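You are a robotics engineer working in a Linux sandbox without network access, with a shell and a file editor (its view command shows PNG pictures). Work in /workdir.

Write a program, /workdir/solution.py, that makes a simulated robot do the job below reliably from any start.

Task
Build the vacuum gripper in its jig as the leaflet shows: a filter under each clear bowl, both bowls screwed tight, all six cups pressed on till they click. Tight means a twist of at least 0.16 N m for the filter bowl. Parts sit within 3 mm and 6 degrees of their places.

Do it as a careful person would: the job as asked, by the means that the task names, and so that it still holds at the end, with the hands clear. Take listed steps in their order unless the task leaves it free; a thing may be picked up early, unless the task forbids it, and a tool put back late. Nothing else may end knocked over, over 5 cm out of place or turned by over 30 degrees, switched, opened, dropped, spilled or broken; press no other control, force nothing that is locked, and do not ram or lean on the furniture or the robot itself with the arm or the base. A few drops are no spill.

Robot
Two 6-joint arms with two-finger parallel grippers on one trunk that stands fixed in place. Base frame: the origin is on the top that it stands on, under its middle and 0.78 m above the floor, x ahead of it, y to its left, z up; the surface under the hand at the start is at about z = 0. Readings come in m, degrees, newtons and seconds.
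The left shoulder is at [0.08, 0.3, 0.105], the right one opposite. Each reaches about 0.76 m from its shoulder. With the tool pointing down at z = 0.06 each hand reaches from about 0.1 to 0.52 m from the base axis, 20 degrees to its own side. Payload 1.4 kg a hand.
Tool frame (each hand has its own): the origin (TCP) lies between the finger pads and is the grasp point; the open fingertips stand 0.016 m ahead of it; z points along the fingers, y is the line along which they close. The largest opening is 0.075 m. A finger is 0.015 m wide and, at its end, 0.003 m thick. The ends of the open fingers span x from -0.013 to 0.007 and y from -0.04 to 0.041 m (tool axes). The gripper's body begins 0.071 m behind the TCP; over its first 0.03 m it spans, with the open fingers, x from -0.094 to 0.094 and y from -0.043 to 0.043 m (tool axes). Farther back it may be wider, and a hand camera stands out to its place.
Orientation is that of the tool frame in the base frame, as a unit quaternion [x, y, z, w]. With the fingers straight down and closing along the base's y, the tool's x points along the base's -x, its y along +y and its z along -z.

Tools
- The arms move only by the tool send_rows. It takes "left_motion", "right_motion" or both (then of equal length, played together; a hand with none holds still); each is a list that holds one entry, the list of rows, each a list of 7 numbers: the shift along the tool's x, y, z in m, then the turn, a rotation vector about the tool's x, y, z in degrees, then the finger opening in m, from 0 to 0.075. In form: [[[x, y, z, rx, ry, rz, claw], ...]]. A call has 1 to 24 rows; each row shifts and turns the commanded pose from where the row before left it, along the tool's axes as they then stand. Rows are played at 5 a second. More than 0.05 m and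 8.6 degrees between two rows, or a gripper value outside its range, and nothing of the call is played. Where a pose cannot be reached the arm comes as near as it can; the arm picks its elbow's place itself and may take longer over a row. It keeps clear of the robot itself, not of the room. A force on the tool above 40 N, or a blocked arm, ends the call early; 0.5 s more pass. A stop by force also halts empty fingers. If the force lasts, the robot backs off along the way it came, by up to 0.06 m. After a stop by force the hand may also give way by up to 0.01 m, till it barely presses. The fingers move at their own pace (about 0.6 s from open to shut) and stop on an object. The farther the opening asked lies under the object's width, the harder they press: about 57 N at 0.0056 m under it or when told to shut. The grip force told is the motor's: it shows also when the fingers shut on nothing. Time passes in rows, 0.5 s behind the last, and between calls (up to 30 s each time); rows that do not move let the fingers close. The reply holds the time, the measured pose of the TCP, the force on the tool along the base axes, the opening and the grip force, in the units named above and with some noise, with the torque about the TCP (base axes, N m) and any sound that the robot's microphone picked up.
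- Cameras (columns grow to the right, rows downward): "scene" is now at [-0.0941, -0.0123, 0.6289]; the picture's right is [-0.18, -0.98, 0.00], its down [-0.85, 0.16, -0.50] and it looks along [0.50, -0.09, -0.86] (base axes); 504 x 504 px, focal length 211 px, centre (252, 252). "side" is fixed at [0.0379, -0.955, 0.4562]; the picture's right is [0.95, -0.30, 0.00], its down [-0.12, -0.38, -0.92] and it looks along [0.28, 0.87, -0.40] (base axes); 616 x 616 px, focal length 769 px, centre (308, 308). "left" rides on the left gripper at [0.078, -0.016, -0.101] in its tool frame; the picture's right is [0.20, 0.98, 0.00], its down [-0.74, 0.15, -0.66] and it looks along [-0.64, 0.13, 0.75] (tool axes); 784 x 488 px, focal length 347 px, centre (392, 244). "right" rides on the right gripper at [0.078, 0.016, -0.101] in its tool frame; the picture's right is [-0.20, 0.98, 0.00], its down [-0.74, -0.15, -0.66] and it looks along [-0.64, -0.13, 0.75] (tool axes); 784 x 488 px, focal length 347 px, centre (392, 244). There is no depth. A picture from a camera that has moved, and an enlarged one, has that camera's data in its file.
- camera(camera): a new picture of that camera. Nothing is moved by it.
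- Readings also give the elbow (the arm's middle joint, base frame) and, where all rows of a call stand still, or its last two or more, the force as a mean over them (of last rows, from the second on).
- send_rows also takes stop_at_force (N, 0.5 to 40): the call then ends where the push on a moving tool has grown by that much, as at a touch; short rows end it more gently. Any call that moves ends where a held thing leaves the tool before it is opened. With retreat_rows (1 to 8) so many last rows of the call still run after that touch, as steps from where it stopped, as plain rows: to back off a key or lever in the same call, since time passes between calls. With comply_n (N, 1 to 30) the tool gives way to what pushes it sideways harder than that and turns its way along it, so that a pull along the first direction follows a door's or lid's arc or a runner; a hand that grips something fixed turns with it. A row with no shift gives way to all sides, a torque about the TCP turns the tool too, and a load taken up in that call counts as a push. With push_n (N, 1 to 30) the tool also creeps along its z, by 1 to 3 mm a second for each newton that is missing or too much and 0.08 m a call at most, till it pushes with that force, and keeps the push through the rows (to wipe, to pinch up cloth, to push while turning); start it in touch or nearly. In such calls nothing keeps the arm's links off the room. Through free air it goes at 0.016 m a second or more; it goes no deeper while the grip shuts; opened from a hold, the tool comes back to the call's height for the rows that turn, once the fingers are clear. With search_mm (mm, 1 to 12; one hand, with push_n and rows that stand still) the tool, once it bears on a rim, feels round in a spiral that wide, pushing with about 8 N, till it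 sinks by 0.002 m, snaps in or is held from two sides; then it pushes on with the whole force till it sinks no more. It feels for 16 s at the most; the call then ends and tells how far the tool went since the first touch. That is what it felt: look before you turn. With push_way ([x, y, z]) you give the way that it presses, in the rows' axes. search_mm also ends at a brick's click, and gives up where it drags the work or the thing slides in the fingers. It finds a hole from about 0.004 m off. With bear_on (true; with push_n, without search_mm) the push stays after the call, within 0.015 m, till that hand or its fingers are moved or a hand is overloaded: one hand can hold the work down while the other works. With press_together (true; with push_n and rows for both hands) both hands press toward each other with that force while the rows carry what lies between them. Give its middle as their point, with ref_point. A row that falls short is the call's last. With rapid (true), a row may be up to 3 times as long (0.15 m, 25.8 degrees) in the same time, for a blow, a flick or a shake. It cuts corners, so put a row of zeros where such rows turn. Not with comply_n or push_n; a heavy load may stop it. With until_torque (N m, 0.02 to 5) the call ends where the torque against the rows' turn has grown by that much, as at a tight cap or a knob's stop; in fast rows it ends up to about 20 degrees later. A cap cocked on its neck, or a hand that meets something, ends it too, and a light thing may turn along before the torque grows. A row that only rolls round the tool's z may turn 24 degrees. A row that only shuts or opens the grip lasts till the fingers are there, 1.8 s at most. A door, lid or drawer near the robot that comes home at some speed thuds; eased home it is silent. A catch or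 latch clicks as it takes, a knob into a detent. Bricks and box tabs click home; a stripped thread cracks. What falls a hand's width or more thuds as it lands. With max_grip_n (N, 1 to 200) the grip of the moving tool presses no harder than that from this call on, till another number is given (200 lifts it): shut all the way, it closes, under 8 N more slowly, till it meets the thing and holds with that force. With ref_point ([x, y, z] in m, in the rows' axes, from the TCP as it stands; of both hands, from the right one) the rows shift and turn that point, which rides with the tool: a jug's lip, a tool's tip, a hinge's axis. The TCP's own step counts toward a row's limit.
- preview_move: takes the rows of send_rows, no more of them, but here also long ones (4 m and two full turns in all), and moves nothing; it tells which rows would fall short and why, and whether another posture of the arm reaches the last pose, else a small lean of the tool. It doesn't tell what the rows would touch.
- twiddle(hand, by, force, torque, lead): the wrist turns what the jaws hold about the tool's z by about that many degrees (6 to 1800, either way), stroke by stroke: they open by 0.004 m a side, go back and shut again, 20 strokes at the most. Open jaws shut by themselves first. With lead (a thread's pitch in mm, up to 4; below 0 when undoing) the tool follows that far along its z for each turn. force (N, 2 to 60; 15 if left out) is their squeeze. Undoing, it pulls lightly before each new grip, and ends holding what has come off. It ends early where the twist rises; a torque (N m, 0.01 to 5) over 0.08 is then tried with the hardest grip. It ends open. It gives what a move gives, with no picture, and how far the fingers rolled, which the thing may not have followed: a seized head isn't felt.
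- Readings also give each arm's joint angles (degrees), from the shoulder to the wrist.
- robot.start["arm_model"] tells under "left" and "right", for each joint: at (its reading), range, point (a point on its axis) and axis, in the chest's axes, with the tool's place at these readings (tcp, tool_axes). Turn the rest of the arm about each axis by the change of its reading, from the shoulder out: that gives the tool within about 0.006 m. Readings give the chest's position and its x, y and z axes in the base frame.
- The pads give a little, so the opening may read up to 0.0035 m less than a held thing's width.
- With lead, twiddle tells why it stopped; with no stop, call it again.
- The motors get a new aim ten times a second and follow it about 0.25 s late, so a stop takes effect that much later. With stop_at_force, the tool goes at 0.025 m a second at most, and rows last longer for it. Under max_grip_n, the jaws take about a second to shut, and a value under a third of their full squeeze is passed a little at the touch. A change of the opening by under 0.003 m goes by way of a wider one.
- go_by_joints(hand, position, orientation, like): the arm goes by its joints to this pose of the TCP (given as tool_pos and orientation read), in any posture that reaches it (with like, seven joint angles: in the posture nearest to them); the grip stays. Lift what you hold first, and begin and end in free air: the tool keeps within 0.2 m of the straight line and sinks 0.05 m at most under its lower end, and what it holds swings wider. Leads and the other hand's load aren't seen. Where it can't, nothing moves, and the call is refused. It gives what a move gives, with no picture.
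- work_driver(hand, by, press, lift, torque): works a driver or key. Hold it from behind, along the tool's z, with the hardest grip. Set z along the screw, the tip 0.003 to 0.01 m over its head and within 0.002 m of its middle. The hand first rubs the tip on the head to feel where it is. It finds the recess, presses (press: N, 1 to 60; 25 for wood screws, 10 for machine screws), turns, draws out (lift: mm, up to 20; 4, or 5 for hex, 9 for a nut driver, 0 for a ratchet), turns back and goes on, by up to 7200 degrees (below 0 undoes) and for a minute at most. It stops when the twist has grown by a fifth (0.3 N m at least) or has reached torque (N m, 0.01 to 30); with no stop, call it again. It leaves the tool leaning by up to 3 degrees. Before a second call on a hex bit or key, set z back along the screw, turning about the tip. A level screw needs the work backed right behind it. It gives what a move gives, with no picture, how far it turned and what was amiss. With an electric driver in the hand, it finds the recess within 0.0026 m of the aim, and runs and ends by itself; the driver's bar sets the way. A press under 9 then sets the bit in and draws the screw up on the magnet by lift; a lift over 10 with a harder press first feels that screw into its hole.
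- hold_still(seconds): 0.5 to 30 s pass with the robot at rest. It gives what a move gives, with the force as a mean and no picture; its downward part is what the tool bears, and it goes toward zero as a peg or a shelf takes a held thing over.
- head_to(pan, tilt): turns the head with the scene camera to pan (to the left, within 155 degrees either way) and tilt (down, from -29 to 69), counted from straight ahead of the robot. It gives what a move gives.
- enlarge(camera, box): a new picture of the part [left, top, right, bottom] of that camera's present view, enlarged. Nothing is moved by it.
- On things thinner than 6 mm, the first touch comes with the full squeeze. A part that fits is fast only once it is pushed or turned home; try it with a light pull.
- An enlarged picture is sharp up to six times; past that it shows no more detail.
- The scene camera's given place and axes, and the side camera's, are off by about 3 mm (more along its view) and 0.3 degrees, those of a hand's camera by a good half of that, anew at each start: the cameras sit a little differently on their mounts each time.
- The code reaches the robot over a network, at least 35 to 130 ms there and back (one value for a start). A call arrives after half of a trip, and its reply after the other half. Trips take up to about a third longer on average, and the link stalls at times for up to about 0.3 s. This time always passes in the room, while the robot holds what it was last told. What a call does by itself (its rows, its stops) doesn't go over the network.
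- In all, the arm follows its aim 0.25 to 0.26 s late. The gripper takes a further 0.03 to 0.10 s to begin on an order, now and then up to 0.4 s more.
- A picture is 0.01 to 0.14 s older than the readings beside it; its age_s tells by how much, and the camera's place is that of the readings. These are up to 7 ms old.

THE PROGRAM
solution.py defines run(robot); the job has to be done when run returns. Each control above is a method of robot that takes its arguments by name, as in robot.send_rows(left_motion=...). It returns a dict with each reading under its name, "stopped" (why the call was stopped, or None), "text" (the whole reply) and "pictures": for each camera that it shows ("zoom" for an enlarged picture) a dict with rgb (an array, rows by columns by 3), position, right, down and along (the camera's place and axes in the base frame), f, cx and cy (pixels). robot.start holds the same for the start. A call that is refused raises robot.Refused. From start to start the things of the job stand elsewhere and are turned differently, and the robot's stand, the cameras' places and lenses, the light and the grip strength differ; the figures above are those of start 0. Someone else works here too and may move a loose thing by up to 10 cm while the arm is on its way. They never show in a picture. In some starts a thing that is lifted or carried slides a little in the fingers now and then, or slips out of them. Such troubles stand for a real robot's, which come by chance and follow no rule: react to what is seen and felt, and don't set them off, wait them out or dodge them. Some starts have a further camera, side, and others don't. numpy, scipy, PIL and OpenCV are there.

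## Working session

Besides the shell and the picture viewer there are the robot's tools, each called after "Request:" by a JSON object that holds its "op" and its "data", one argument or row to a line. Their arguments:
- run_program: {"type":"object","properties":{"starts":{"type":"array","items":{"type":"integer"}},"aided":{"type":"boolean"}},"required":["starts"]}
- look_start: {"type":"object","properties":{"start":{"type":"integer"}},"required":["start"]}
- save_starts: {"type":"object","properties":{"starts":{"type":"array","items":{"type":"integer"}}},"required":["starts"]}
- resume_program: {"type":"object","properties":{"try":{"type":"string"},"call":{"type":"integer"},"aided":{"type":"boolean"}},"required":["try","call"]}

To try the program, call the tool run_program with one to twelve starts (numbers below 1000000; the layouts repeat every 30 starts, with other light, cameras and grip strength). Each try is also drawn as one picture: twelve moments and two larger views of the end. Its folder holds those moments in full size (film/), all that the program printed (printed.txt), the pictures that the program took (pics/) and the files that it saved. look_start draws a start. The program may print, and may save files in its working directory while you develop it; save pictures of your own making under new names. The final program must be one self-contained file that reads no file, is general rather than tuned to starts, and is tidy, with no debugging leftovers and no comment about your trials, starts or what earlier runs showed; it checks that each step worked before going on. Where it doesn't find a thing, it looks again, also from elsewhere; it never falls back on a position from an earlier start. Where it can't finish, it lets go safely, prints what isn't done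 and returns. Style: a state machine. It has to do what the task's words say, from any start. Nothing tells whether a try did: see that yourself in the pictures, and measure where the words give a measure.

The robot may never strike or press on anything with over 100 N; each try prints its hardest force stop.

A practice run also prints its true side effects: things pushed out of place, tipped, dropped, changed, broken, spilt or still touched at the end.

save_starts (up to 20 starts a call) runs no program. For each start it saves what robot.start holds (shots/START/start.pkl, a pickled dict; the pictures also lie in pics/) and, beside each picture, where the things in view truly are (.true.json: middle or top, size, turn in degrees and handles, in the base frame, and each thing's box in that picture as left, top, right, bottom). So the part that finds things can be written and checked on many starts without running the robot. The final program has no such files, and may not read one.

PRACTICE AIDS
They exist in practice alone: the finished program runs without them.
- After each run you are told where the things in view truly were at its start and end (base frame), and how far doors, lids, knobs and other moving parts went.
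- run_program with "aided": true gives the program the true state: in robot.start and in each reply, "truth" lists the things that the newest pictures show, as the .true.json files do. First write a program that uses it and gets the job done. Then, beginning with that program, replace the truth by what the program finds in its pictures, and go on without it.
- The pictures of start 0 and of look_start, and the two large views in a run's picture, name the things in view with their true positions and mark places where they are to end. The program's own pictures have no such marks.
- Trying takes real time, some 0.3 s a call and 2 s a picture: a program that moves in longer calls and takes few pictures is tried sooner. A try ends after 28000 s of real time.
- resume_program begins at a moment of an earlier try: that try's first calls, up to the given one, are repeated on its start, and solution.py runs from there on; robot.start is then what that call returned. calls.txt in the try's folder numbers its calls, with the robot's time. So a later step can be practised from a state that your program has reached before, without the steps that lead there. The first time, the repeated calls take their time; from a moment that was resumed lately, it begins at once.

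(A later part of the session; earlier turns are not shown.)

View /workdir/runs/035_start267/film.png

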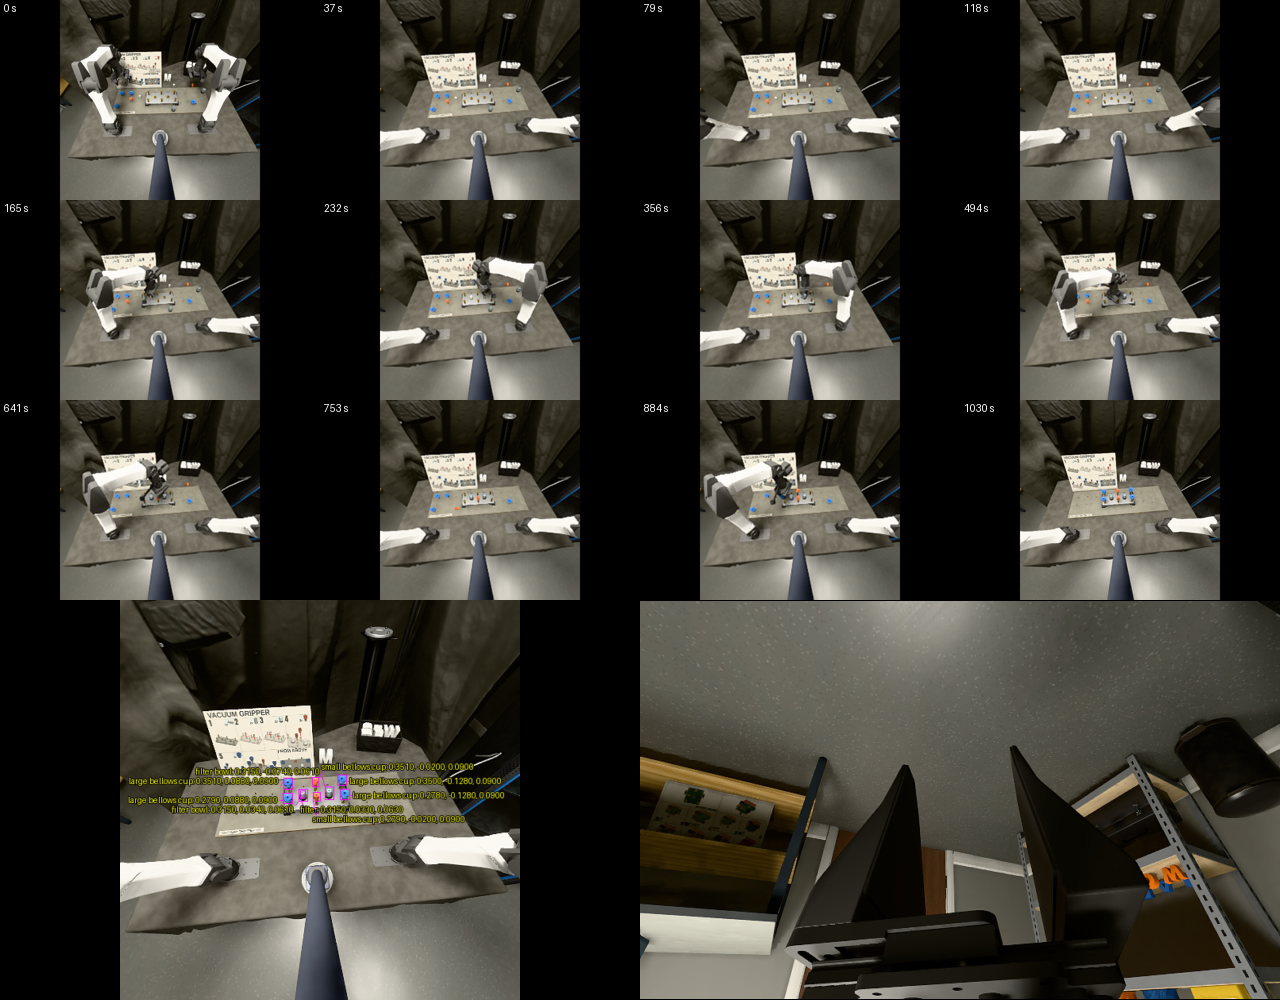

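View /workdir/runs/035_start248/film.png

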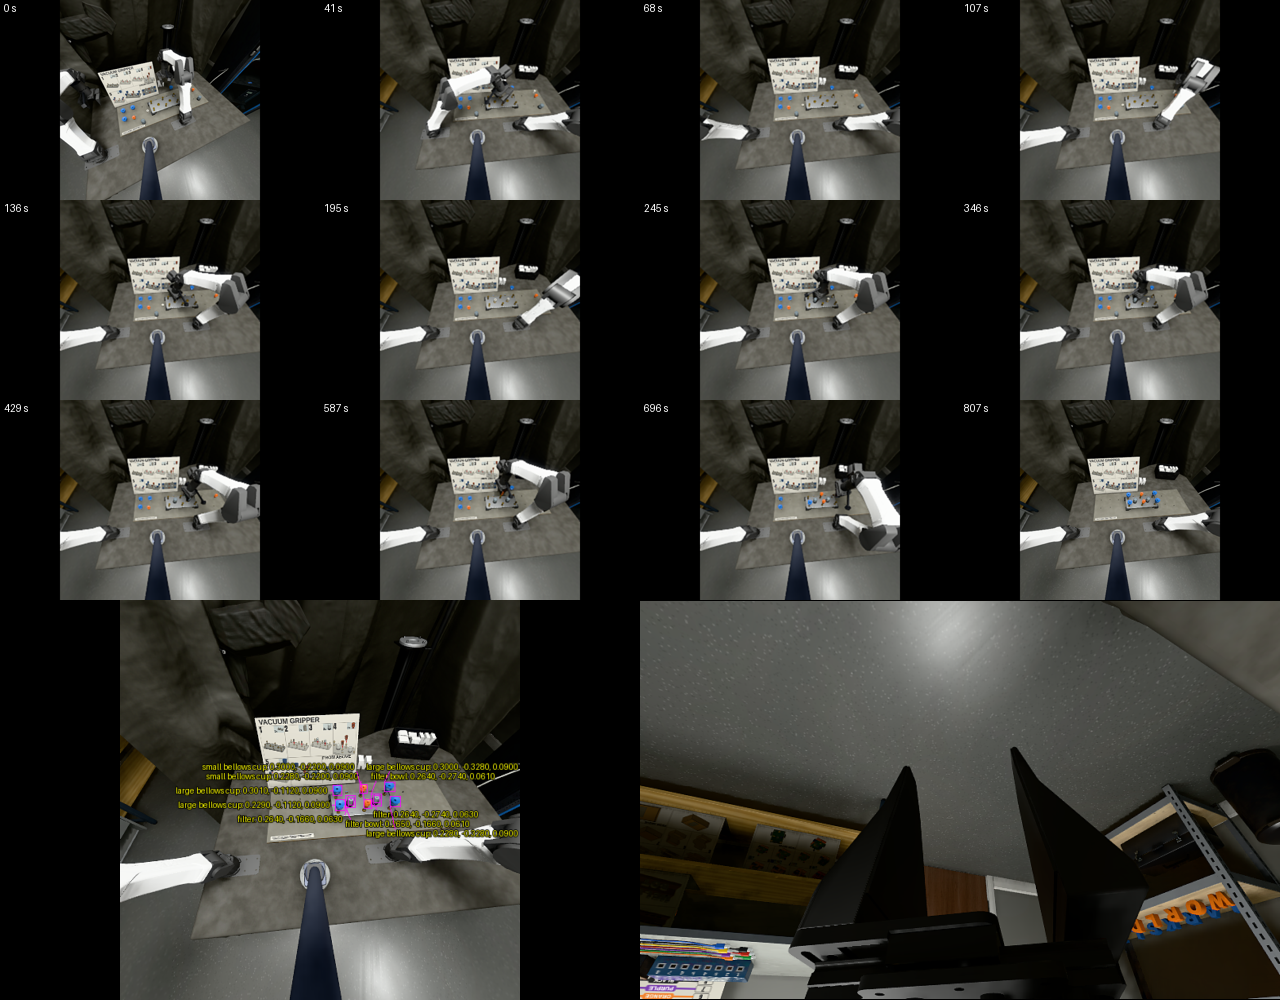

